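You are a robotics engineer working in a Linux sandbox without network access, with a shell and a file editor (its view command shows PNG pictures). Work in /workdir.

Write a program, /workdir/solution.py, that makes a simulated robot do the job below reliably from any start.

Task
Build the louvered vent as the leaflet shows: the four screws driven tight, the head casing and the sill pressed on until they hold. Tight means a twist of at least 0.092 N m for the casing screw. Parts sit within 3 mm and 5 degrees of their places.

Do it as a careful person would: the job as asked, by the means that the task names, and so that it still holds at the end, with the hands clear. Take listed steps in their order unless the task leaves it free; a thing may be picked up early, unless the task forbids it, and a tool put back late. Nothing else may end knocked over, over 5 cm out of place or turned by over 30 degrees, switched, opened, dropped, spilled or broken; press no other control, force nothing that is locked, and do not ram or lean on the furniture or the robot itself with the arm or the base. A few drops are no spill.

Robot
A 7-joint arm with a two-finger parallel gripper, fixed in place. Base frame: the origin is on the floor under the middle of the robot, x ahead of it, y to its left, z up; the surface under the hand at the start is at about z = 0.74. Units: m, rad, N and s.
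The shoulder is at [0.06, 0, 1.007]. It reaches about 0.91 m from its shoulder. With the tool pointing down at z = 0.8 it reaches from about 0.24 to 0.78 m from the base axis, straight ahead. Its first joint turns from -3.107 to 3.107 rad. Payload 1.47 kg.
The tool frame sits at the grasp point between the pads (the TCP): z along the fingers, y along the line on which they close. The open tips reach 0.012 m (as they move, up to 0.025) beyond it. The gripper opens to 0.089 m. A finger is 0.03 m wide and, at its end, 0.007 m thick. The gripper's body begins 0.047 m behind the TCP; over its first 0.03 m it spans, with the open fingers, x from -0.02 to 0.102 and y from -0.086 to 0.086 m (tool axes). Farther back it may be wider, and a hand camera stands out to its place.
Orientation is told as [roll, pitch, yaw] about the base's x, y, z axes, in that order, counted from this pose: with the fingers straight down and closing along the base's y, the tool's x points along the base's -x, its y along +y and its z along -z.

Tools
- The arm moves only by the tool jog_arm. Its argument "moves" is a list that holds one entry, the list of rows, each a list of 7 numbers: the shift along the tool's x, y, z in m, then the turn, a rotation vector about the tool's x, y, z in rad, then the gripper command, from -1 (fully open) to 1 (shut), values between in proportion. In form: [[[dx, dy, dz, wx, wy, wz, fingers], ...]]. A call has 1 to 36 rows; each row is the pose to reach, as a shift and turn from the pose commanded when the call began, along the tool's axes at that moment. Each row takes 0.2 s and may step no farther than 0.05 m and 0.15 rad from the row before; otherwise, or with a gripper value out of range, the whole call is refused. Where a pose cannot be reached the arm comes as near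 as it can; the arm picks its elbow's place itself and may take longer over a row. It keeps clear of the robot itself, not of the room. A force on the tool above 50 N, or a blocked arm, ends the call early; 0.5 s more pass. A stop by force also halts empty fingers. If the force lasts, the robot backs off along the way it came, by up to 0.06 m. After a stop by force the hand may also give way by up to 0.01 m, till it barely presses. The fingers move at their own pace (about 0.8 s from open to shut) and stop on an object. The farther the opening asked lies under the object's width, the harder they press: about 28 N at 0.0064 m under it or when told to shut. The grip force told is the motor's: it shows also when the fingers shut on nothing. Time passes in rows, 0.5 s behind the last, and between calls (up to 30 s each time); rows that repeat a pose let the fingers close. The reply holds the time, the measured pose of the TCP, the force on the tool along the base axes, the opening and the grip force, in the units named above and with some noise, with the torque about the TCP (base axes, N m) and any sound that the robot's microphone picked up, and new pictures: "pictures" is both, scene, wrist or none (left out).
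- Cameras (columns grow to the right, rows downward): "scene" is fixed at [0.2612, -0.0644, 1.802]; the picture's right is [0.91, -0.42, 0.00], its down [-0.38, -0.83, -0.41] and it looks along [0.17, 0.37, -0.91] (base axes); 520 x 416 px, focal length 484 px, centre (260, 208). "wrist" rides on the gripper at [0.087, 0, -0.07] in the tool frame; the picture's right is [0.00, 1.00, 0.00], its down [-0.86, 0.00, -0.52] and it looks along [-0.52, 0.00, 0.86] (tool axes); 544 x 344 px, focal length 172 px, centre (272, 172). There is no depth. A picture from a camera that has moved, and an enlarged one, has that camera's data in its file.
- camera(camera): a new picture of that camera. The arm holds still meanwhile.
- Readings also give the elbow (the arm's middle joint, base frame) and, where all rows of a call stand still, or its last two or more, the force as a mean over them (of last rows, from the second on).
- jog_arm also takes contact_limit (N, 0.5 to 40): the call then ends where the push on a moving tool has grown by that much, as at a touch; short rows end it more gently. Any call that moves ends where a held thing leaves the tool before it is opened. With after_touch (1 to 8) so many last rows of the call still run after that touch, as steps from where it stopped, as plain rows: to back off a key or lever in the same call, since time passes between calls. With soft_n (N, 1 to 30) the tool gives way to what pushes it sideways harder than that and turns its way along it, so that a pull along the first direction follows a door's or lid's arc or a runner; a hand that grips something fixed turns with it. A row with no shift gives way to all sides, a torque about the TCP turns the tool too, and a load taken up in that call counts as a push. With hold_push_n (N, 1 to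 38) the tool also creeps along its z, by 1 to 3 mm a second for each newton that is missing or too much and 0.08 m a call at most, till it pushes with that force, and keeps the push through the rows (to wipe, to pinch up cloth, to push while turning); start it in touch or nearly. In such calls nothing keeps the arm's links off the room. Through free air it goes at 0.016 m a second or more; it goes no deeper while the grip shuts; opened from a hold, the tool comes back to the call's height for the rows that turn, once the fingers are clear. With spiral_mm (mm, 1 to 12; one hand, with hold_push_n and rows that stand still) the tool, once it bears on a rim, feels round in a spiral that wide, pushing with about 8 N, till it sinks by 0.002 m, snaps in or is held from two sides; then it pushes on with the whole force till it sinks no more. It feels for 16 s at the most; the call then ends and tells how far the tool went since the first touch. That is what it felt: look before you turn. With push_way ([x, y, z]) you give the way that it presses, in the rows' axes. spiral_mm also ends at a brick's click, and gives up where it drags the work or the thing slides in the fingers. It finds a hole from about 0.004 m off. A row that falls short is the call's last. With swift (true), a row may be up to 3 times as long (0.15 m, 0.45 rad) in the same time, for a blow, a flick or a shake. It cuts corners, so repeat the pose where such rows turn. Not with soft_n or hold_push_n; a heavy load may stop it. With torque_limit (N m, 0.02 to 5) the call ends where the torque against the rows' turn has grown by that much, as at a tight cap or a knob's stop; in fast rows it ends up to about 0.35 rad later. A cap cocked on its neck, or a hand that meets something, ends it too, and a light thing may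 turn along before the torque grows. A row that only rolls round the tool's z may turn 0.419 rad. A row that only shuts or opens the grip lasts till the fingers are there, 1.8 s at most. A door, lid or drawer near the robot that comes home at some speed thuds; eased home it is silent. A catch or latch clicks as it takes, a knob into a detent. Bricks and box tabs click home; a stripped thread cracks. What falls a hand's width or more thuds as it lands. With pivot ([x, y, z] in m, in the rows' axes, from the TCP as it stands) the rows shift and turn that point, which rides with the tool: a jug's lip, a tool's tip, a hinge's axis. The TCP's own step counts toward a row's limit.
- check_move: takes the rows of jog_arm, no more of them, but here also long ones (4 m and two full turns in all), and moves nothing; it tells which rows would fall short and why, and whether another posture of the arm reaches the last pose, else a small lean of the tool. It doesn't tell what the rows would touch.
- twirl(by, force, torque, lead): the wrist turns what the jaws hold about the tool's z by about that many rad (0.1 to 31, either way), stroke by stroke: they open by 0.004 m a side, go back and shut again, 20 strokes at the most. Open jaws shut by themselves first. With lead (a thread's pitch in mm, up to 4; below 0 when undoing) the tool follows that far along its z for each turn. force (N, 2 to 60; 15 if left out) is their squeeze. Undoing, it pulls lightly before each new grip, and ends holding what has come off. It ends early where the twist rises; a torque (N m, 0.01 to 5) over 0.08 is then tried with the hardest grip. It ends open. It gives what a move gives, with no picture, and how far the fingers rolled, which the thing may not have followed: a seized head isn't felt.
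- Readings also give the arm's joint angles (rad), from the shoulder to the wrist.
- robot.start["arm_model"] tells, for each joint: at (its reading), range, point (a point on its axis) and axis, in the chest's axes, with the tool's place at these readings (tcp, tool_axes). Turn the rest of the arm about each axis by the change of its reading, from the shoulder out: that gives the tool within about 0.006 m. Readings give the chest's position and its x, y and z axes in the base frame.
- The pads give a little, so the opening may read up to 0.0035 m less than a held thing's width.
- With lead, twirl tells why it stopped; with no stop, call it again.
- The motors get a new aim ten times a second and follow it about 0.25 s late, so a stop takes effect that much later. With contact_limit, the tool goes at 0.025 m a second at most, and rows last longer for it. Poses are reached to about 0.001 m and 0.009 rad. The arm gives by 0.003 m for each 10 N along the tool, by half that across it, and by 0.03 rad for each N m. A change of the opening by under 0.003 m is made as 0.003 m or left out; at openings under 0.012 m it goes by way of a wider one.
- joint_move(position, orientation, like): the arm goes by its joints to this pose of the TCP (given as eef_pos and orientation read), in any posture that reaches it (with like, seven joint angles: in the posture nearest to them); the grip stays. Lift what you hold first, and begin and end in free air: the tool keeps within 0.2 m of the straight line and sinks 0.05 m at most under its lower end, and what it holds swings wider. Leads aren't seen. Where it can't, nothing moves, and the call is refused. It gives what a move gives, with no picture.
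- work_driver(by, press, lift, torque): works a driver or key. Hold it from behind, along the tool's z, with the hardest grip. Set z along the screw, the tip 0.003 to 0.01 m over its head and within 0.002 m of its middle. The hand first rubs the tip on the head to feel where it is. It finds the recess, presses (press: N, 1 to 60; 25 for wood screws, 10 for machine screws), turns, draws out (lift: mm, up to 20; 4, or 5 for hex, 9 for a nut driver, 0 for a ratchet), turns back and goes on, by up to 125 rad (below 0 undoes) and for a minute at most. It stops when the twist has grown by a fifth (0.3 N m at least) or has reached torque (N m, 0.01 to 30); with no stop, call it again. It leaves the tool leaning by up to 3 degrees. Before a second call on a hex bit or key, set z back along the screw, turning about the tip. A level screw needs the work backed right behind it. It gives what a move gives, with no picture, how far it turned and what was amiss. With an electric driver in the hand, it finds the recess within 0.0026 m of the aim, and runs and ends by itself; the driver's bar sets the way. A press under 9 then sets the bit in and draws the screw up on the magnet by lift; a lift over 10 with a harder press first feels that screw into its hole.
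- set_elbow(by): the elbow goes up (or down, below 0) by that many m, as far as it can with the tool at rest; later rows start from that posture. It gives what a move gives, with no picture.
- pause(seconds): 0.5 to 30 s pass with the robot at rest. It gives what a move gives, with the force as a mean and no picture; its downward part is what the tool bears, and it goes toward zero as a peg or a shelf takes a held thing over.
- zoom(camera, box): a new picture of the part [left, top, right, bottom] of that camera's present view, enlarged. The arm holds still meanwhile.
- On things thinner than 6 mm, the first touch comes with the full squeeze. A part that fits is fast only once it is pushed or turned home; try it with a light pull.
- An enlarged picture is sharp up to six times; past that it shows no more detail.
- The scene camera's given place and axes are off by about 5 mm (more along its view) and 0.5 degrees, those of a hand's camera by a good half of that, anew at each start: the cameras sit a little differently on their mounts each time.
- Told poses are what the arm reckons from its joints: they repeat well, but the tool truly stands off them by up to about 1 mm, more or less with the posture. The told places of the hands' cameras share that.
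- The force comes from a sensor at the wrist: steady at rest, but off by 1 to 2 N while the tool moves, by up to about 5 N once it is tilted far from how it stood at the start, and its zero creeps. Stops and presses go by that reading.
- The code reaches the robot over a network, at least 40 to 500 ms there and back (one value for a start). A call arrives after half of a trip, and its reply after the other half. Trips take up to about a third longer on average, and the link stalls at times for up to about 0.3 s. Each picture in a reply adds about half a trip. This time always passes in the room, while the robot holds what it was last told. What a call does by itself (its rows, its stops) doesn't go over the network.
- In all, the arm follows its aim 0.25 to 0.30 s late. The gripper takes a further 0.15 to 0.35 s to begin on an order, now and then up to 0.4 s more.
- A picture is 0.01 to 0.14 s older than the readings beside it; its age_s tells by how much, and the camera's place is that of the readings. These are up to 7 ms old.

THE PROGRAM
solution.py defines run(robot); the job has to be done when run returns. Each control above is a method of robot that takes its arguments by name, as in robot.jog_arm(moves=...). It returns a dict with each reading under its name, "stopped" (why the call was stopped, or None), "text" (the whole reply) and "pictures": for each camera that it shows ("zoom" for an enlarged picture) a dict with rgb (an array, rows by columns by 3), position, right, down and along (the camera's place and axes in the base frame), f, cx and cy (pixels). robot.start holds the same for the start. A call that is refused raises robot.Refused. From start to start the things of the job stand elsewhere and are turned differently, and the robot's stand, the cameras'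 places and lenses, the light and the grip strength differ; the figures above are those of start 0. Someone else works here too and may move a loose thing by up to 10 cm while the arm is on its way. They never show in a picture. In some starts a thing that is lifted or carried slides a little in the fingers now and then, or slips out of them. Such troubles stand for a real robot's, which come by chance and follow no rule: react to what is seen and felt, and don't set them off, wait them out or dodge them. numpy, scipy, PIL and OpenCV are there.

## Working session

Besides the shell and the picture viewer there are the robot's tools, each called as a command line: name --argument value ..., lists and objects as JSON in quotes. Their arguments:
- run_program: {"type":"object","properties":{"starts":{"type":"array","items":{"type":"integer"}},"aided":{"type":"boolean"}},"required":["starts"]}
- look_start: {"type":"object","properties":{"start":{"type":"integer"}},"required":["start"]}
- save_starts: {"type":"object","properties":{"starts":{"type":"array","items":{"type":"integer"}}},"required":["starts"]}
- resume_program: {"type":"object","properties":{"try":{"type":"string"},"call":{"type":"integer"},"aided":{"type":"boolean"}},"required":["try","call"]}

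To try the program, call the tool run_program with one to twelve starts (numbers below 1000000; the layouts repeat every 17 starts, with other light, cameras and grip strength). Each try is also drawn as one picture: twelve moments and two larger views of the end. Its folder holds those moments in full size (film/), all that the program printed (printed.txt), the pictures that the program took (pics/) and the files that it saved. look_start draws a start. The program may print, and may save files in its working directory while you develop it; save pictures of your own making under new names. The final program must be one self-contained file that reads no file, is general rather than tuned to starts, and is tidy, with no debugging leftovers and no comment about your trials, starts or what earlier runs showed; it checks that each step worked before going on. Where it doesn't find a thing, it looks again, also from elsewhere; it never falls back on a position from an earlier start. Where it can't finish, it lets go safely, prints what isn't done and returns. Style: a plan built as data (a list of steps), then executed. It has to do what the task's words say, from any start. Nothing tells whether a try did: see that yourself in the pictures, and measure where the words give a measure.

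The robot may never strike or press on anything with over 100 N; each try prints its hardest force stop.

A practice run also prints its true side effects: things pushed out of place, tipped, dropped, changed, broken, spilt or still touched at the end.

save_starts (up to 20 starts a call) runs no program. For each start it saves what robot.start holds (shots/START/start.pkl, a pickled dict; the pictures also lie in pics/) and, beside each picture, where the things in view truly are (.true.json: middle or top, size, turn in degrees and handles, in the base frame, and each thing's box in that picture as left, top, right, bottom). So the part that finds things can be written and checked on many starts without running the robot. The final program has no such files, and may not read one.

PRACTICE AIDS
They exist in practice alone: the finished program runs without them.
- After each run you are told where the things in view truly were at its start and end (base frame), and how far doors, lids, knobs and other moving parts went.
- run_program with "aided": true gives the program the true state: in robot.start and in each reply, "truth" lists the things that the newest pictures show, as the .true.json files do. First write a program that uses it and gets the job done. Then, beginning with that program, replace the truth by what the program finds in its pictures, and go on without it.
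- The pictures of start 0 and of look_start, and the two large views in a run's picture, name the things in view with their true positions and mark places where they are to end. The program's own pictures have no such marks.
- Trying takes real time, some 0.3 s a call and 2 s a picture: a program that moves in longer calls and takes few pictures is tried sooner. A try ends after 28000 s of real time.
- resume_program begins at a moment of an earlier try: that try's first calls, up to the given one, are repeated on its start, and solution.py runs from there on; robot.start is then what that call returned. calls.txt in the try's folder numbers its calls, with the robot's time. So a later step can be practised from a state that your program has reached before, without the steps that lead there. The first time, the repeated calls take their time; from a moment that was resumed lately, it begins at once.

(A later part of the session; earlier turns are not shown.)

```bash
cd /workdir/dev && cat p4_room.py
```

```text
# ---------------------------------------------------------------- the hand in the room

TABLE = 0.74
LITTER = 31
SLIDE = 22 * MM
RISES = (0, 0.075, 0.1, 0.125, 0.15, 0.18, 0.21, 0.25, 0.3, 0.36, 0.44)
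FLAT = (20 * MM, 20 * MM, 0, 0, 0, 0.3)
ANYHOW = (3 * MM, 3 * MM, 3 * MM, 0.1, 0.1, 0.1)
STANDING = (5 * MM, 5 * MM, MM, 0.02, 0.02, 0.2)


class Ground:
    """What lies on the table round a point, from a picture taken above it.

    known: the corners of convex things that are left out of it.
    """

    SPAN = 0.16

    def __init__(self, view, middle, known=()):
        self.middle, self.eye = middle + 3 * MM * Z, view.camera.p
        table = view.flatten(view.likeness("table"), self.middle, self.SPAN, MM)[0]
        free = np.uint8(cv2.medianBlur(table, 3) > 0.2)
        self.table = cv2.morphologyEx(free, cv2.MORPH_OPEN, np.ones((5, 5), np.uint8))
        for corners in known:
            hull = cv2.convexHull(np.int32(self._cells(self._shadows(corners)[0]) + 0.5))
            cv2.fillConvexPoly(free, hull, 1)
            cv2.polylines(free, [hull], True, 1, thickness=4)
        self.open = cv2.distanceTransform(cv2.medianBlur(free, 9), cv2.DIST_L2, 5) * MM
        if self.table.any():
            cv2.fillConvexPoly(self.table, cv2.convexHull(cv2.findNonZero(self.table)), 1)
            free |= 1 - cv2.erode(self.table, np.ones((5, 5), np.uint8))
        self.distance = cv2.distanceTransform(free, cv2.DIST_L2, 5) * MM

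    def _shadows(self, points):
        """Where on the table some points show in the picture, and how much enlarged."""
        scale = (self.eye[2] - self.middle[2]) / np.maximum(self.eye[2] - points[:, 2], MM)
        return self.eye + (points - self.eye) * scale[:, None], scale

    def _cells(self, points):
        return (points - self.middle)[:, :2] / MM + int(self.SPAN / MM)

    def bears(self, points):
        return View.sample(self.table, self._cells(points)[None]).all()

    def shows_empty(self, points, radii):
        """Which spheres the camera has seen through, down to the table or to a known thing."""
        shadows, scale = self._shadows(points)
        return View.sample(self.open, self._cells(shadows)[None])[0] > (radii + 3 * MM) * scale

    def clearance(self, points, radii):
        beside = View.sample(self.distance, self._cells(points)[None])[0]
        above = np.maximum(0, points[:, 2] - self.middle[2] + (3 - LITTER) * MM)
        return (np.hypot(beside, above) - radii).min()


class Room:
    """The table and the things on it, as boxes: x, y and z limits (mm) in the axes of a pose."""

    def __init__(self):
        self.things = {}
        self.put("robot", Pose(), (-100, 110, -100, 100, 0, 1080))
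        for name, top in (("table", 0), ("litter", LITTER), ("unseen", 270)):
            self.put(name, Pose(TABLE * Z), (-2000, 2000, -2000, 2000, -500, top))

    def put(self, name, pose, *boxes):
        low, high = np.reshape(boxes, (-1, 1, 3, 2)).transpose(3, 0, 1, 2) * MM
        self.things[name] = (pose, (low + high) / 2, (high - low) / 2)

    def drop(self, name):
        self.things.pop(name, None)

    @contextmanager
    def having(self, name, pose, *boxes):
        """Count a thing in for a while."""
        self.put(name, pose, *boxes)
        try:
            yield
        finally:
            self.drop(name)

    def low_boxes(self):
        """The corners of each box that stands less than a hand high on the table."""
        signs = np.array([(x, y, z) for x in (-1, 1) for y in (-1, 1) for z in (-1, 1)])
        boxes = [pose @ (middle + signs * half) for pose, middles, halves in self.things.values()
                 for middle, half in zip(middles, halves)]
        return [corners for corners in boxes if np.abs(corners[:, 2] - TABLE).max() < 0.1]

    def depths(self, view, names):
        """For each pixel of a view, the depth of the nearest of the things whose names begin in some ways."""
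        depth = np.full(view.depth.shape, 9.0, np.float32)
        rays = view.ray(np.dstack(np.indices(depth.shape)[::-1]))
        for name, (pose, middles, halves) in self.things.items():
            if name.startswith(names) and not name.startswith(("litter", "robot", "leaflet")):
                slopes = np.float32(1 / (rays @ pose.R + 1e-9)).transpose(2, 0, 1).copy()
                for middle, half in zip(np.float32(middles - pose.local(view.camera.p)), np.float32(halves)):
                    reach, spread = middle[0, :, None, None] * slopes, half[0, :, None, None] * np.abs(slopes)
                    near, far = (reach - spread).max(0), (reach + spread).min(0)
                    depth = np.where((0 < near) & (near < far), np.minimum(depth, near), depth)
        return depth

    def distances(self, points, skip=(), only=""):
        """How far some points are from the things. skip and only hold beginnings of their names."""
        least = np.full(len(points), np.inf)
        for name, (pose, middles, halves) in self.things.items():
            if name.startswith(only) and not name.startswith(tuple(skip)):
                out = np.abs(pose.local(points) - middles) - halves
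                apart = np.linalg.norm(np.maximum(out, 0), axis=-1) + np.minimum(out.max(-1), 0)
                least = np.minimum(least, apart.min(0))
        return least

    def clearance(self, points, radii=0, skip=(), only=""):
        return (self.distances(np.atleast_2d(points), skip, only) - radii).min()


def best_of(options, merit):
    """From (cost, option) pairs, the option with the most merit for its cost; None if none has any."""
    best, most = None, -np.inf
    for cost, option in sorted(options, key=lambda pair: pair[0]):
        if 1 - cost <= most:
            break
        worth = merit(option)
        if worth > 0 and worth - cost > most:
            best, most = option, worth - cost
    return best


def ring(radius, count):
    """No offset, and then some level ones round it."""
    return [np.zeros(3), *(radius * heading(2 * np.pi * k / count) for k in range(count))]


def spiral(spacing, count):
    """Level offsets that cover a disc evenly, from its middle outward."""
    return [0.55 * spacing * np.sqrt(k) * heading(2.4 * k) for k in range(count)]


class Worker:
    """Moves, looks, takes and lets go.

    hold is the pose of the held part in the tool's axes; source is its pose and its ground when it was taken.
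    leads are the places at which parts were seen, and astray the place at which each was last lost.
    """

    def __init__(self, robot):
        self.arm = Arm(robot)
        self.eye = Eye(self.arm)
        self.room = Room()
        self.table = TABLE
        self.leads = defaultdict(list)
        self.part = self.hold = self.source = self.grip_gap = self.ground = None
        self.astray, self.tried = {}, []
        self.faults = Trouble, robot.Refused, ValueError, cv2.error

    def on_table(self, point):
        return np.r_[point[:2], self.table]

    def _spheres(self, pose, q, gap):
        """The hand, the held part, and the outer forearm wherever the arm may choose to put its elbow."""
        _, shoulder, _, elbow, _, wrist, _ = self.arm.model.forward(q)[1]
        elbows = [wrist + turn(unit(wrist - shoulder) * swing) @ (elbow - wrist) for swing in (-0.6, 0, 0.6)]
        hand, forearm = hand_spheres(gap), np.vstack([np.linspace(wrist, end, 7)[:5] for end in elbows])
        forearm = forearm[np.linalg.norm((forearm - shoulder)[:, :2], axis=1) > 0.2]
        load = self.hold @ self.part.bulk if self.part else np.empty((0, 3))
        return (np.r_[pose @ hand[:, :3], forearm, pose @ load],
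                np.r_[hand[:, 3], np.full(len(forearm), 0.06), np.zeros(len(load))])

    def room_for(self, points, radii, skip=()):
        """The room that some spheres leave to the known things, and to the small ones on the table."""
        if self.ground is None or "litter" in skip:
            return self.room.clearance(points, radii, skip), np.inf
        unseen = ~self.ground.shows_empty(points, radii)
        things = min(self.room.clearance(points, radii, ["litter", "leaflet", *skip]),
                     self.room.clearance(points, np.where(unseen, radii, -1), only="leaflet"))
        return things, self.ground.clearance(points, radii)

    def clearance(self, pose, q=None):
        q = self.arm.model.posture(pose) if q is None else q
        return -1.0 if q is None else min(self.room_for(*self._spheres(pose, q, self.arm.gap)))

    def merit(self, pose, gap=None, skip=(), margin=0.01):
        """1 for a pose that is easy to reach and well clear of things, 0 or less for one that won't do."""
        q = self.arm.model.posture(pose) if pose.z[2] < -0.3 else None
        ease = self.arm.model.ease(q)
        if ease <= 0:
            return -1.0
        things, litter = self.room_for(*self._spheres(pose, q, gap or self.arm.gap), skip)
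        return min(1.0, ease / 0.35, things / margin, litter / (3 * MM))

    def nearness(self, goal, start=None):
        """1 if the joints need not turn on the way to a pose, and the less the more they do."""
        q = self.arm.q if start is None else self.arm.model.posture(start)
        return np.exp(-np.abs(self.arm.model.posture(goal) - q).sum() / 20)

    def choose(self, options, what, merit=None):
        choice = best_of(options, merit or self.merit)
        if choice is None:
            raise Trouble(f"no way to {what}")
        return choice

    def untried(self, grip):
        """Whether a grip is unlike those that have failed in this step."""
        return not any(np.all(np.less(grip.gap_to(tried), (0.012, 0.3))) for tried in self.tried)

    def glide(self, *poses, **options):
        try:
            self.arm.glide(poses, **options)
        finally:
            self.check_hold()

    def travel(self, goal):
        """Go to a pose through free air. An empty hand stops on the way if the arm's posture has drifted."""
        way = self._way_to(goal)
        if self.part:
            return self.glide(*way, goal)
        self.glide(*way)
        for _ in range(5):
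            postures = self.arm.unwinding()
            if not len(postures):
                break
            if min(self.clearance(self.arm.model.forward(q)[0], q) for q in postures) > 0.025:
                self.arm.unwind()
                break
            higher = self.arm.raised(self.arm.aim, self.arm.aim.p[2] + 0.06)
            if min(self.merit(higher), self.merit(higher.toward(self.arm.aim, 0.5))) <= 0:
                break
            self.glide(higher)
        if max(self.arm.aim.gap_to(goal)) > 2 * MM:
            self.glide(*self._way_to(goal), goal)

    def _way_to(self, goal):
        """A safe way to a place above a pose: a direct one, else by way of a place high up before the robot."""
        start, model = self.arm.aim, self.arm.model
        if self.clearance(goal) < 0:
            raise Trouble("there is no room for the hand")
        for margin in (SLIDE if self.part else 15 * MM, 8 * MM):
            way = self._direct_way(start, goal, margin)
            if way:
                return way
            hub = self.on_table(model.shoulder) + 0.42 * heading(model.outward((start.p + goal.p) / 2)) + 0.36 * Z
            for stop in (Pose(hub, start.R), Pose(hub, goal.R), Pose(hub, start.toward(goal, 0.5).R)):
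                if self.merit(stop) > 0.3:
                    legs = self._direct_way(start, stop, margin), self._direct_way(stop, goal, margin)
                    if all(legs):
                        return [*legs[0], stop, *legs[1]]
        raise Trouble("no free way for the arm")

    def _direct_way(self, start, goal, margin):
        """The lowest way from above one pose to above another that keeps a margin, or None."""
        ends = self.clearance(start), self.clearance(goal)
        need = np.clip(min(ends) - 2 * MM, 3 * MM, margin)
        for level, rise in product((True, False) if self.part else (False,), RISES):
            for way in self.arm.routes(start, goal, self.table + rise, level):
                legs = (start.toward(way[0], 0.5), goal.toward(way[-1], 0.5))
                if (all(self.clearance(pose) >= need for pose in way)
                        and all(self.clearance(leg) > min(need, end - MM) for leg, end in zip(legs, ends))):
                    return way
        return None

    def look_down(self, target, distance, yaw=None, slant=0.0):
        """Bring the camera over a target, as near as can be to the way asked."""
        yaw = self.arm.model.outward(target) if yaw is None else yaw
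        options = [(abs(swing) / 3 + abs(tip) + 2 * more,
                    self.eye.aimed(target, yaw + swing, slant + tip, distance + more))
                   for swing in (0, 0.4, -0.4, 0.8, -0.8, 1.4, -1.4) for tip in (0, 0.15, -0.15, 0.3, 0.5)
                   for more in (0, 0.06, 0.12)]
        self.travel(self.choose(options, "look there"))

    def feel(self, goal, limit=4, step=0.045):
        """Move till the hand meets something. Tells how far short of the goal it ended."""
        way = unit(goal.p - self.arm.aim.p)
        self.arm.move(goal, step=step, contact_limit=limit)
        self.check_hold()
        return (goal.p - self.arm.tool.p) @ way

    def shut_on(self, part, hold, width, leeway):
        """Shut the fingers, and tell whether they hold something of about a width."""
        before = self.arm.gap
        if abs(self.arm.set_gap(0) - width) < leeway:
            self.part, self.hold, self.grip_gap = part, hold, self.arm.gap
            self.source = self.arm.tool @ hold, self.ground
            return True
        note("   closed to", self.arm.gap * 1000)
        self.arm.set_gap(before)
        return False

    def check_hold(self):
        """Tell from the opening whether the held part is still there."""
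        if self.part and "left the tool" in (self.arm.reply["stopped"] or ""):
            self.arm.set_gap(0)
        if self.part and self.arm.gap < min(0.4 * self.grip_gap, self.grip_gap - 2 * MM):
            lost, self.part = self.part, None
            self.lose(lost, self.arm.tool @ self.hold @ lost.middle)
            raise Trouble(f"the {lost.name} slipped out of the fingers")

    def lose(self, part, point):
        self.astray[part] = self.on_table(point)
        self.leads[part].insert(0, self.astray[part])

    def note_ground(self, view, spot, part, pose):
        """Note what lies on the table round a spot, beside a part and the known things."""
        self.ground = Ground(view, spot, self.room.low_boxes() + [pose @ corners for _, corners in part.pieces])

    def decoys(self, points, alike):
        """Which points lie in mid-air, in known things that look like a part, or where the leaflet may show it."""
        heights = points[:, 2] - self.table
        printed = (self.room.things["leaflet"][0].local(points)[:, 1] > 0) & (heights > 0.02)
        return printed | (heights > 0.1) | (self.room.distances(points, only=alike) < MM)

    def survey(self, part, spot, alike, guesses):
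        """Look at a spot from four sides for a part that lies anyhow. Gives its pose, or None."""
        outward, views = self.arm.model.outward(spot), []
        self.ground = None
        self.arm.set_gap(0.085)
        for swing, slant in ((0, 35), (80, 35), (-80, 35), (0, 0)):
            self.look_down(spot + 0.03 * Z, 0.3, outward + swing * DEG, slant * DEG)
            views.append(self.eye.look(spot + 0.03 * Z, 0.085 + part.half[0]))
        ways = [flat for _, flat in views[-1].search(part.faces, spot, 0.2, 3 * MM)] if part.faces else []
        ways = [flat for flat in ways if not self.decoys((flat @ part.middle)[None], "frame")]
        lookout = Lookout(views, part, self.room, alike)
        pose, score = lookout.find(spot, 0.15, lambda points: self.decoys(points, alike), guesses)
        if part.faces:
            ways += part.restings(pose, self.table)
        fits = [fit_outline(views, part, way, ANYHOW, 4 * MM) for way in (pose, *ways)]
        pose, share = max(fits, key=lambda fit: fit[1] + 0.04 * fit[0].z[2])
        note("   FITS", [f"{fit[1]:.2f} {fit[0].z[2]:.1f}" for fit in fits])
        note("   SURVEY", part.name, score, share, self.frame.local(pose @ part.middle) * 1000, self.frame.R.T @ pose.R)
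        LOG.append(dict(kind="fallen", n=Proxy.n, part=part.name, pose=PP(pose), spot=spot, state=flat_state(self)))
        if score < 0.25 or part.faces and share < 0.1:
            return None
        self.note_ground(views[-1], spot, part, pose)
        return pose

    def find_astray(self, part, where, alike, guesses):
        """The pose of a part that was dropped. If it is not where it fell, the places round about are searched."""
        for offset in ring(0.18, 6):
            spot = where + offset
            for _ in range(3):
                pose = self.survey(part, spot, alike, guesses)
                if pose is None:
                    break
                spot, before = self.on_table(pose @ part.middle), spot
                if np.linalg.norm(spot - before) < 0.075:
                    self.astray[part] = spot
                    return pose
        raise Trouble(f"the {part.name} was not found again")

    def room_to_take(self, grip, gap):
        """The merit of a grip that the hand reaches along its fingers."""
        worth = 1.0
        for back in (0, 0.015, 0.04):
            if worth > 0:
                worth = min(worth, self.merit(grip - back * grip.z, gap, margin=1.5 * MM))
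        return worth

    def ways_out(self, start):
        """Paths of the tool that draw the held part along its own plane, one end tipped up or not, and then up."""
        pose = start @ self.hold
        body, paths = pose @ self.part.corners, [[start + 3 * MM * Z]]
        for way in [pose.R @ unit(way) for way in product((-1, 0, 1), [0], (-1, 0, 1)) if any(way)]:
            if way[2] > -0.2:
                paths += [[start + far * way] for far in (0.02, 0.045, 0.075, 0.11)]
            if abs(way[2]) < 0.4:
                heel = Pose(body[np.argmin(body @ (way + 0.1 * Z))])
                for tip in (turn(angle * unit(np.cross(way, Z))) for angle in (0.3, 0.55)):
                    tipped = heel @ Pose(2 * MM * Z, tip) @ heel.inv() @ start
                    paths += [[tipped, tipped + far * tip @ way] for far in (0.03, 0.07)]
        paths = [[start, *path, path[-1] + 0.075 * Z] for path in paths]
        return [path for path in paths if all(self.arm.model.posture(pose) is not None for pose in path[1:])]

    def draw_out(self, unloaded):
        """Lift the held part clear of what it lies among. A snag is not forced."""
        hand = hand_spheres(self.arm.gap)
        points = np.r_[self.hold @ self.part.grid(7 * MM), hand[:, :3]]
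        radii = np.r_[np.zeros(len(points) - len(hand)), hand[:, 3]]

        def rubbing(path):
            total = 0.0
            for first, last in pairwise(path):
                distance, angle = first.gap_to(last)
                for share in np.linspace(1, 0, 1 + int((distance + angle / 20) / 0.006), endpoint=False):
                    apart = self.room.distances(first.toward(last, share) @ points, ["litter", "leaflet"])
                    total += np.maximum(0, radii - apart).sum()
                total += distance / 2 + angle / 10
            return total

        def fresh(path):
            return not any(np.all(np.less(pose.gap_to(snag), (6 * MM, 0.1))) for pose in path[1:] for snag in snags)

        trail, snags, bearable = [self.arm.aim], [], np.inf
        while len(snags) < 8:
            path = min(filter(fresh, self.ways_out(trail[-1])), key=rubbing, default=None)
            if path is None or rubbing(path) > bearable:
                break
            bearable = min(bearable, rubbing(path) + 0.15)
            note("   draw out", [(self.frame.R.T @ (p.p - trail[-1].p) * 1000, round(trail[-1].gap_to(p)[1], 2)) for p in path[1:]], rubbing(path), self.arm.force - unloaded)
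            for goal in path[1:]:
                strain = max(0, (self.arm.force - unloaded) @ unit(goal.p - self.arm.aim.p))
                if self.feel(goal, 3.5 + strain) > 3 * MM:
                    snags.append(goal)
                    self.feel(trail[-1] + 0.1 * MM * Z)
                    break
                trail.append(goal)
            else:
                return
        for back in trail[-2::-1]:
            self.feel(back)
        self.let_go(self.grip_gap + 9 * MM)
        self.glide(self.arm.aim - 0.04 * self.arm.aim.z)
        raise Trouble("the part is caught where it lies")

    def gauge(self, place):
        """Touch the held part down at a pose where it will rest, to learn how far it has slid in the fingers."""
        goal = place @ self.hold.inv()
        self.glide(goal + SLIDE * Z)
        slid = self.feel(goal - 4 * MM * Z, 3, 3 * MM) - 4 * MM
        self.hold = (goal + slid * Z).inv() @ place
        self.rise(4 * MM)

    def lay_down(self, pose, gap):
        """Lower the held part toward a pose till it touches, let go, and draw the fingers back."""
        goal = pose @ self.hold.inv()
        self.travel(goal + min(SLIDE, self.part.height) * Z)
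        self.feel(goal - 3 * MM * Z, 2.5, 2 * MM)
        self.let_go(gap)
        self.glide(self.arm.aim + 0.01 * Z - 0.035 * self.arm.aim.z)

    def drag(self, part, pose, normal, shifts, freedom):
        """Slide a part with the fingertips on its upper face, to where it has more freedom.

        shifts: (cost, point of the touch, shift) to choose from.
        """
        body, down = pose @ part.grid(6 * MM), -unit(normal + Z)
        least = np.minimum(self.room_for(body, 0), 0) - 2 * MM

        def merit(option):
            touch, shift = option
            if any(np.any(self.room_for(body + share * shift, 0) < least) for share in np.linspace(0.2, 1, 5)):
                return -1.0
            worth = min(self.merit(touch + share * shift, MM, margin=2 * MM) for share in (0, 0.5, 1))
            return worth > 0 and worth * freedom(shift)

        options = []
        for (cost, point, shift), turned in product(shifts, np.arange(4) * np.pi / 2):
            touch = Pose(point - (finger_reach(0) + 3 * MM) * down, axes_from(down, heading(pose.yaw + turned)))
            options.append((cost + np.linalg.norm(shift) + 0.05 * abs(np.sin(turned)), (touch, shift)))
        touch, shift = self.choose(options, f"take or shift the {part.name}", merit)
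        note("   DRAG", self.frame.R.T @ shift * 1000, merit((touch, shift)))
        self.arm.set_gap(0)
        with self.room.having("stray", pose, part.box):
            self.travel(touch - 0.03 * touch.z)
        self.feel(touch + 8 * MM * touch.z, 2, 3 * MM)
        self.arm.move(self.arm.aim + shift, step=4 * MM, hold_push_n=4, push_way=(touch.R.T @ -normal).tolist())
        self.arm.ease_off(0.04)
        self.astray[part] = self.on_table(pose @ part.middle + shift)

    def let_go(self, gap):
        self.part = None
        self.arm.set_gap(gap)

    def rise(self, height):
        self.glide(self.arm.aim + height * Z)
```

```bash
cd /workdir/dev && sed -n 272,520p p5_job.py
```

```text
    def ground_in_front(self, part, pose, u=0):
        """Look at the table in front of the frame, as it will be once a part has been taken up."""
        front = self.frame @ (STATIONS[0] + u * X)
        self.look_down(front, 0.33)
        self.note_ground(self.eye.look(front, Ground.SPAN), front, part, pose)
        return self.ground

    def fetch_bar(self, part, pose):
        """Take a bar however it lies and lay it in front of the frame. A toppled one is tipped toward its foot."""
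        level = Pose(pose @ part.middle, axes_from(Z - pose.x * pose.x[2], pose.x))
        quarters = round(np.arctan2(-pose.z @ level.y, pose.z @ level.z) / (np.pi / 2))
        squared = Pose(R=turn(X * quarters * np.pi / 2)) @ Pose(-part.middle)
        tipped = Pose(R=turn(X * -np.sign(quarters) * TIPPING)) @ squared
        tipped -= (tipped @ part.corners)[:, 2].min() * Z
        held, top = level @ squared, part.half[2 - quarters % 2]
        gap, here, front = np.hypot(part.width, part.height) + 0.012, self.ground, self.ground_in_front(part, pose)
        beds = [(abs(u) + abs(v + 0.19) + abs(np.sin(yaw)) / 5, self.frame @ Pose.flat(u, v, 0, yaw) @ tipped)
                for u in (0, 0.04, -0.04) for v in np.linspace(-0.25, -0.13, 5) for yaw in np.arange(12) * np.pi / 6]
        beds = [(cost, bed) for cost, bed in beds
                if front.bears(bed @ part.bulk) and min(self.room_for(bed @ part.bulk, 0.02, ["table"])) > 0]

        def bed_for(grip):
            return best_of(beds, lambda bed: self.merit(bed @ held.inv() @ grip, 2 * top + 0.01, ["table"]))

        def merit(grip):
            self.ground = here
            worth = self.untried(grip) and self.room_to_take(grip, gap)
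            self.ground = front
            return worth if worth > 0 and bed_for(grip) else -1.0

        depths = (6 * MM, top) if quarters else (2 * top - 2 * MM, top, 6 * MM)
        options = [(abs(x) + 0.2 * rank, level @ grasp((x, 0, top - depth), side, 0, part.width))
                   for x in (0, 0.035, -0.035, 0.06, -0.06) for side in (0, np.pi) for rank, depth in enumerate(depths)]
        grip = self.choose(options, f"fetch the {part.name}", merit)
        bed, self.ground = bed_for(grip), here
        self.tried.append(grip)
        self.arm.set_gap(gap)
        with self.room.having("stray", pose, part.box):
            self.travel(grip - 0.04 * grip.z)
        self.feel(grip, 3)
        unloaded = self.arm.force
        if not self.shut_on(part, self.arm.tool.inv() @ held, gap / 2, gap / 2 - 0.01):
            self.rise(0.04)
            raise Trouble(f"the fingers missed the {part.name}")
        self.draw_out(unloaded)
        self.source = bed, front
        self.put_back()
        self.tried.clear()

    def take_bar(self, part, places):
        """Take a casing or the sill; one that leaves the fingers no room is first slid aside."""
        for _ in range(3):
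            pose = self.find_bar(part, places)
            choice = self.bar_grip(part, pose, places)
            if choice:
                self.pinch_bar(part, pose, *choice)
                return self.rise(0.06)
            self.slide_bar(part, pose, places)
        raise Trouble(f"the {part.name} does not come to lie where it can be taken")

    def slide_bar(self, part, pose, places):
        """Pinch a bar wherever the fingers have room, and slide it over the table to where it can be taken."""
        gap, body = part.width + 7 * MM, pose @ part.grid(6 * MM)
        options = [(abs(share) + 60 * high, pose @ grasp((share * part.length, 0, high), side, 0, part.width))
                   for share in np.linspace(-0.45, 0.45, 11) for side in (0, np.pi)
                   for high in np.linspace(BARS[part].depth, part.height - 2.5 * MM, 5)]
        grip = self.choose(options, f"take or shift the {part.name}",
                           lambda grip: self.untried(grip) and self.merit(grip, gap, ["table"], 2 * MM))
        least = np.minimum(self.room_for(body, 0), 0) - 2 * MM

        def merit(shift):
            for share in np.linspace(0.2, 1, 5):
                if (np.any(self.room_for(body + share * shift, 0) < least)
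                        or self.merit(grip + share * shift, gap, ["table"]) <= 0):
                    return -1.0
            return 1.0 if self.bar_grip(part, pose + shift, places) else 0.1

        options = [(far + abs(np.cos(swing)) / 50, far * heading(pose.yaw + swing))
                   for swing in np.arange(8) * np.pi / 4 for far in (0.015, 0.03, 0.06)]
        shift = self.choose(options, f"shift the {part.name}", merit)
        note("   SLIDE", self.frame.R.T @ shift * 1000, pose.local(grip.p) * 1000, merit(shift))
        self.pinch_bar(part, pose, grip, gap)
        self.feel(self.arm.aim + shift, 5)
        self.leads[part].insert(0, self.on_table(self.arm.tool @ self.hold.p))
        self.let_go(gap)
        self.rise(0.045)

    def pinch_bar(self, part, pose, grip, gap):
        pose, grip = self.approach(part, pose, grip, gap)
        self.glide(grip + 0.035 * Z)
        if self.feel(grip) > 3 * MM or not self.shut_on(part, self.arm.tool.inv() @ pose, part.width, 3 * MM):
            self.tried.append(grip)
            self.rise(0.05)
            raise Trouble(f"the fingers missed the {part.name}")
        self.hold.p[1] = 0
        self.leads[part].pop(0)
        self.astray.pop(part, None)

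    def onto_pegs(self, goal):
        """Lower the held part toward a pose of the tool, feeling round for its pegs. Tells whether it is on them."""
        unloaded = self.arm.force[2]
        short = self.feel(goal - 2 * MM * Z, step=2.5 * MM) - 2 * MM
        while short > 2.5 * MM and self.arm.force[2] < unloaded + 7:
            self.arm.move(self.arm.aim - 1.5 * MM * Z)
            self.check_hold()
            short = self.arm.tool.p[2] - goal.p[2]
        if 2.5 * MM < short < PEG_HEIGHT + 2.5 * MM:
            self.arm.bear_down(10, 3, spiral_mm=4)
            self.check_hold()
            short = self.arm.tool.p[2] - goal.p[2]
            note("   SPIRAL", short * 1000, self.frame.R.T @ (self.arm.tool.p - goal.p) * 1000)
        return short <= BARS[self.part].rides or self.arm.heard("snap")

    def seat(self, places):
        """Set the held part onto its pegs, in one of the poses that are right for it, and let go."""
        part = self.part
        place = self.best_seat(part, self.hold, places)
        if place is None:
            raise Trouble(f"no way to set down the {part.name}")
        self.travel(place @ self.hold.inv() + 0.04 * Z)
        self.arm.sounds.clear()
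        for attempt, along in enumerate((0, 0, 4, -4)):
            if attempt == 1:
                outward = unit((place.p - self.frame.p) * (1, 1, 0))
                self.gauge(place + PEG_HEIGHT * Z + 7 * MM * place.x + 3 * MM * outward)
            goal = place @ self.hold.inv() + along * MM * place.x
            self.glide(goal + (15 * MM if attempt else PEG_HEIGHT + SLIDE) * Z)
            if self.onto_pegs(goal):
                self.let_go(part.width + 0.012)
                return self.arm.ease_off(0.045)
            self.arm.ease_off(0.02)
        self.rise(0.03)
        raise Trouble(f"the {part.name} does not go onto its pegs")

    # ---- slats

    def slot_pose(self, slot):
        return self.rack @ Pose((0, RACK_SLOTS[slot], SLAT_FOOT))

    def slat_pose(self, groove, depth):
        """The pose of a slat whose lower edge is a depth into a groove."""
        mouth = Pose((GROOVE_MOUTHS[groove], 0, FRAME_HEIGHT), axes_from(-DOWN_GROOVE, Y))
        return self.frame @ (mouth + depth * DOWN_GROOVE)

    def room_to_insert(self, grip, groove, depth):
        worth = 1.0
        for way in (depth, -0.045):
            if worth > 0:
                goal = self.slat_pose(groove, way) @ grip.held
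                worth = min(worth, self.merit(goal, grip.width + 6 * MM, ["litter"], 2 * MM))
        return worth

    def target_for(self, grip):
        """The first empty groove to which a slat can be brought in a grip, and how deep; None if there is none."""
        targets = [(groove, depth) for groove in self.grooves for depth in (24 * MM, 18 * MM)]
        return next((target for target in targets if self.room_to_insert(grip, *target) > 0.3), None)

    def grip_slat(self, pose, grip):
        """Shut the fingers on a slat, from a little way off."""
        goal = pose @ grip.hand
        if self.feel(goal) < 4 * MM:
            hold = self.arm.tool.inv() @ goal @ grip.held.inv()
            if self.shut_on(SLAT, hold, 0.975 * grip.width, 0.075 * grip.width + 2 * MM):
                self.hold.p[1] -= (self.hold @ SLAT.middle)[1]
                return True
        return False

    def take_slat(self):
        slot, groove = self.slots[0], self.grooves[0]
        self.target = groove, 24 * MM if 0 < groove < 8 else 18 * MM

        def merit(option):
            pose, grip = option
            worth = min(self.merit(pose @ grip.hand, grip.gap, [f"slat {slot}"], 1.5 * MM),
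                        self.room_to_insert(grip, *self.target))
            return worth > 0 and worth * self.nearness(pose @ grip.hand, self.slat_pose(*self.target) @ grip.hand)

        options = [(grip.cost, (self.slot_pose(slot) @ flip, grip))
                   for grip in usual_grips() for flip in SLAT.flips[:2]]
        pose, grip = self.choose(options, "take a slat", merit)
        self.arm.set_gap(grip.gap)
        self.travel(pose @ grip.hand + 0.045 * Z)
        self.glide(pose @ grip.hand + 0.03 * Z)
        taken = self.grip_slat(pose, grip)
        self.room.drop(f"slat {self.slots.pop(0)}")
        self.rise(0.082)
        if not taken:
            self.astray[SLAT] = self.on_table(pose.p)
            raise Trouble("the fingers missed the slat")

    def retrieve_slat(self):
        """Find a slat that went astray and take it up, unless it sits in a pair of grooves."""
        slots = {slot: self.slot_pose(slot) for slot in range(9) if slot not in self.slots}
        grooves = [self.slat_pose(groove, depth) for groove in self.grooves for depth in (0.03, GROOVE_LENGTH)]
        for _ in range(4):
            found = self.find_astray(SLAT, self.astray[SLAT], ("slat", "frame's louver"), [*slots.values(), *grooves])
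            for slot, pose in slots.items():
                if np.all(np.abs(pose.local(found @ SLAT.bulk) - SLAT.middle) < SLAT.half + 0.01) and self.tries % 3:
                    self.slots.insert(0, slot)
                    return self.take_slat()
            for groove in self.grooves:
                spread = np.abs(self.slat_pose(groove, 0).local(found @ SLAT.bulk))
                if np.all(spread < (0.069, 0.0065, 0.07)) and self.tries % 3:
                    self.unpushed = groove
                    return None
            if len(self.tried) < 2 and self.take_stray_slat(found):
                return None
            self.tried.clear()
            self.drag_slat(found if found.y[2] > 0 else found @ SLAT.flips[1])
        raise Trouble("the slat does not come to lie where it can be taken")

    def take_stray_slat(self, found):
        """Take a slat as it lies, if possible so that it can be put in at once. Tells whether there was a way."""
        def merit(option):
            pose, grip = option
            worth = self.untried(pose @ grip.hand) and self.room_to_take(pose @ grip.hand, grip.gap)
            return worth > 0 and worth * (1 if self.target_for(grip) else 0.4)

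        options = [(grip.cost / 2, (found @ flip, grip)) for grip in odd_grips() for flip in SLAT.flips]
        with self.room.having("stray", found, SLAT.box):
            choice = best_of(options, merit)
            if choice is None:
                return False
            pose, grip = choice
            self.target, goal = self.target_for(grip), pose @ grip.hand
            note("   GRIP", grip.cost, grip.gap, self.frame.R.T @ goal.z, grip.hand.p * 1000, self.target)
            self.arm.set_gap(grip.gap)
            self.travel(goal - 0.04 * goal.z)
        unloaded = self.arm.force
        self.tried.append(goal)
        if not self.grip_slat(pose, grip):
            self.glide(goal - 0.04 * goal.z)
            raise Trouble("the fingers missed the slat")
        self.draw_out(unloaded)
        self.tried.clear()
        return True

    def drag_slat(self, pose):
        """Slide a slat to where it lies more freely."""
        sides = pose @ (np.array([(x, 0, z) for x in range(-50, 51, 25) for z in (-9, 67)]) * MM)

        def freedom(shift):
            return np.mean([np.clip(min(self.room_for(side[None] + shift, 0, ["table"])) / 0.01, 0.1, 1)
                            for side in sides])

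        shifts = [(0.1 * (0.3 - back), pose @ (SLAT.middle + SLAT.half * (Y - back * way)), far * pose.R @ way)
                  for way, far, back in product((X, -X, Z, -Z), (0.03, 0.055, 0.085), (0, 0.3))]
        self.drag(SLAT, pose, pose.y, shifts, freedom)
```

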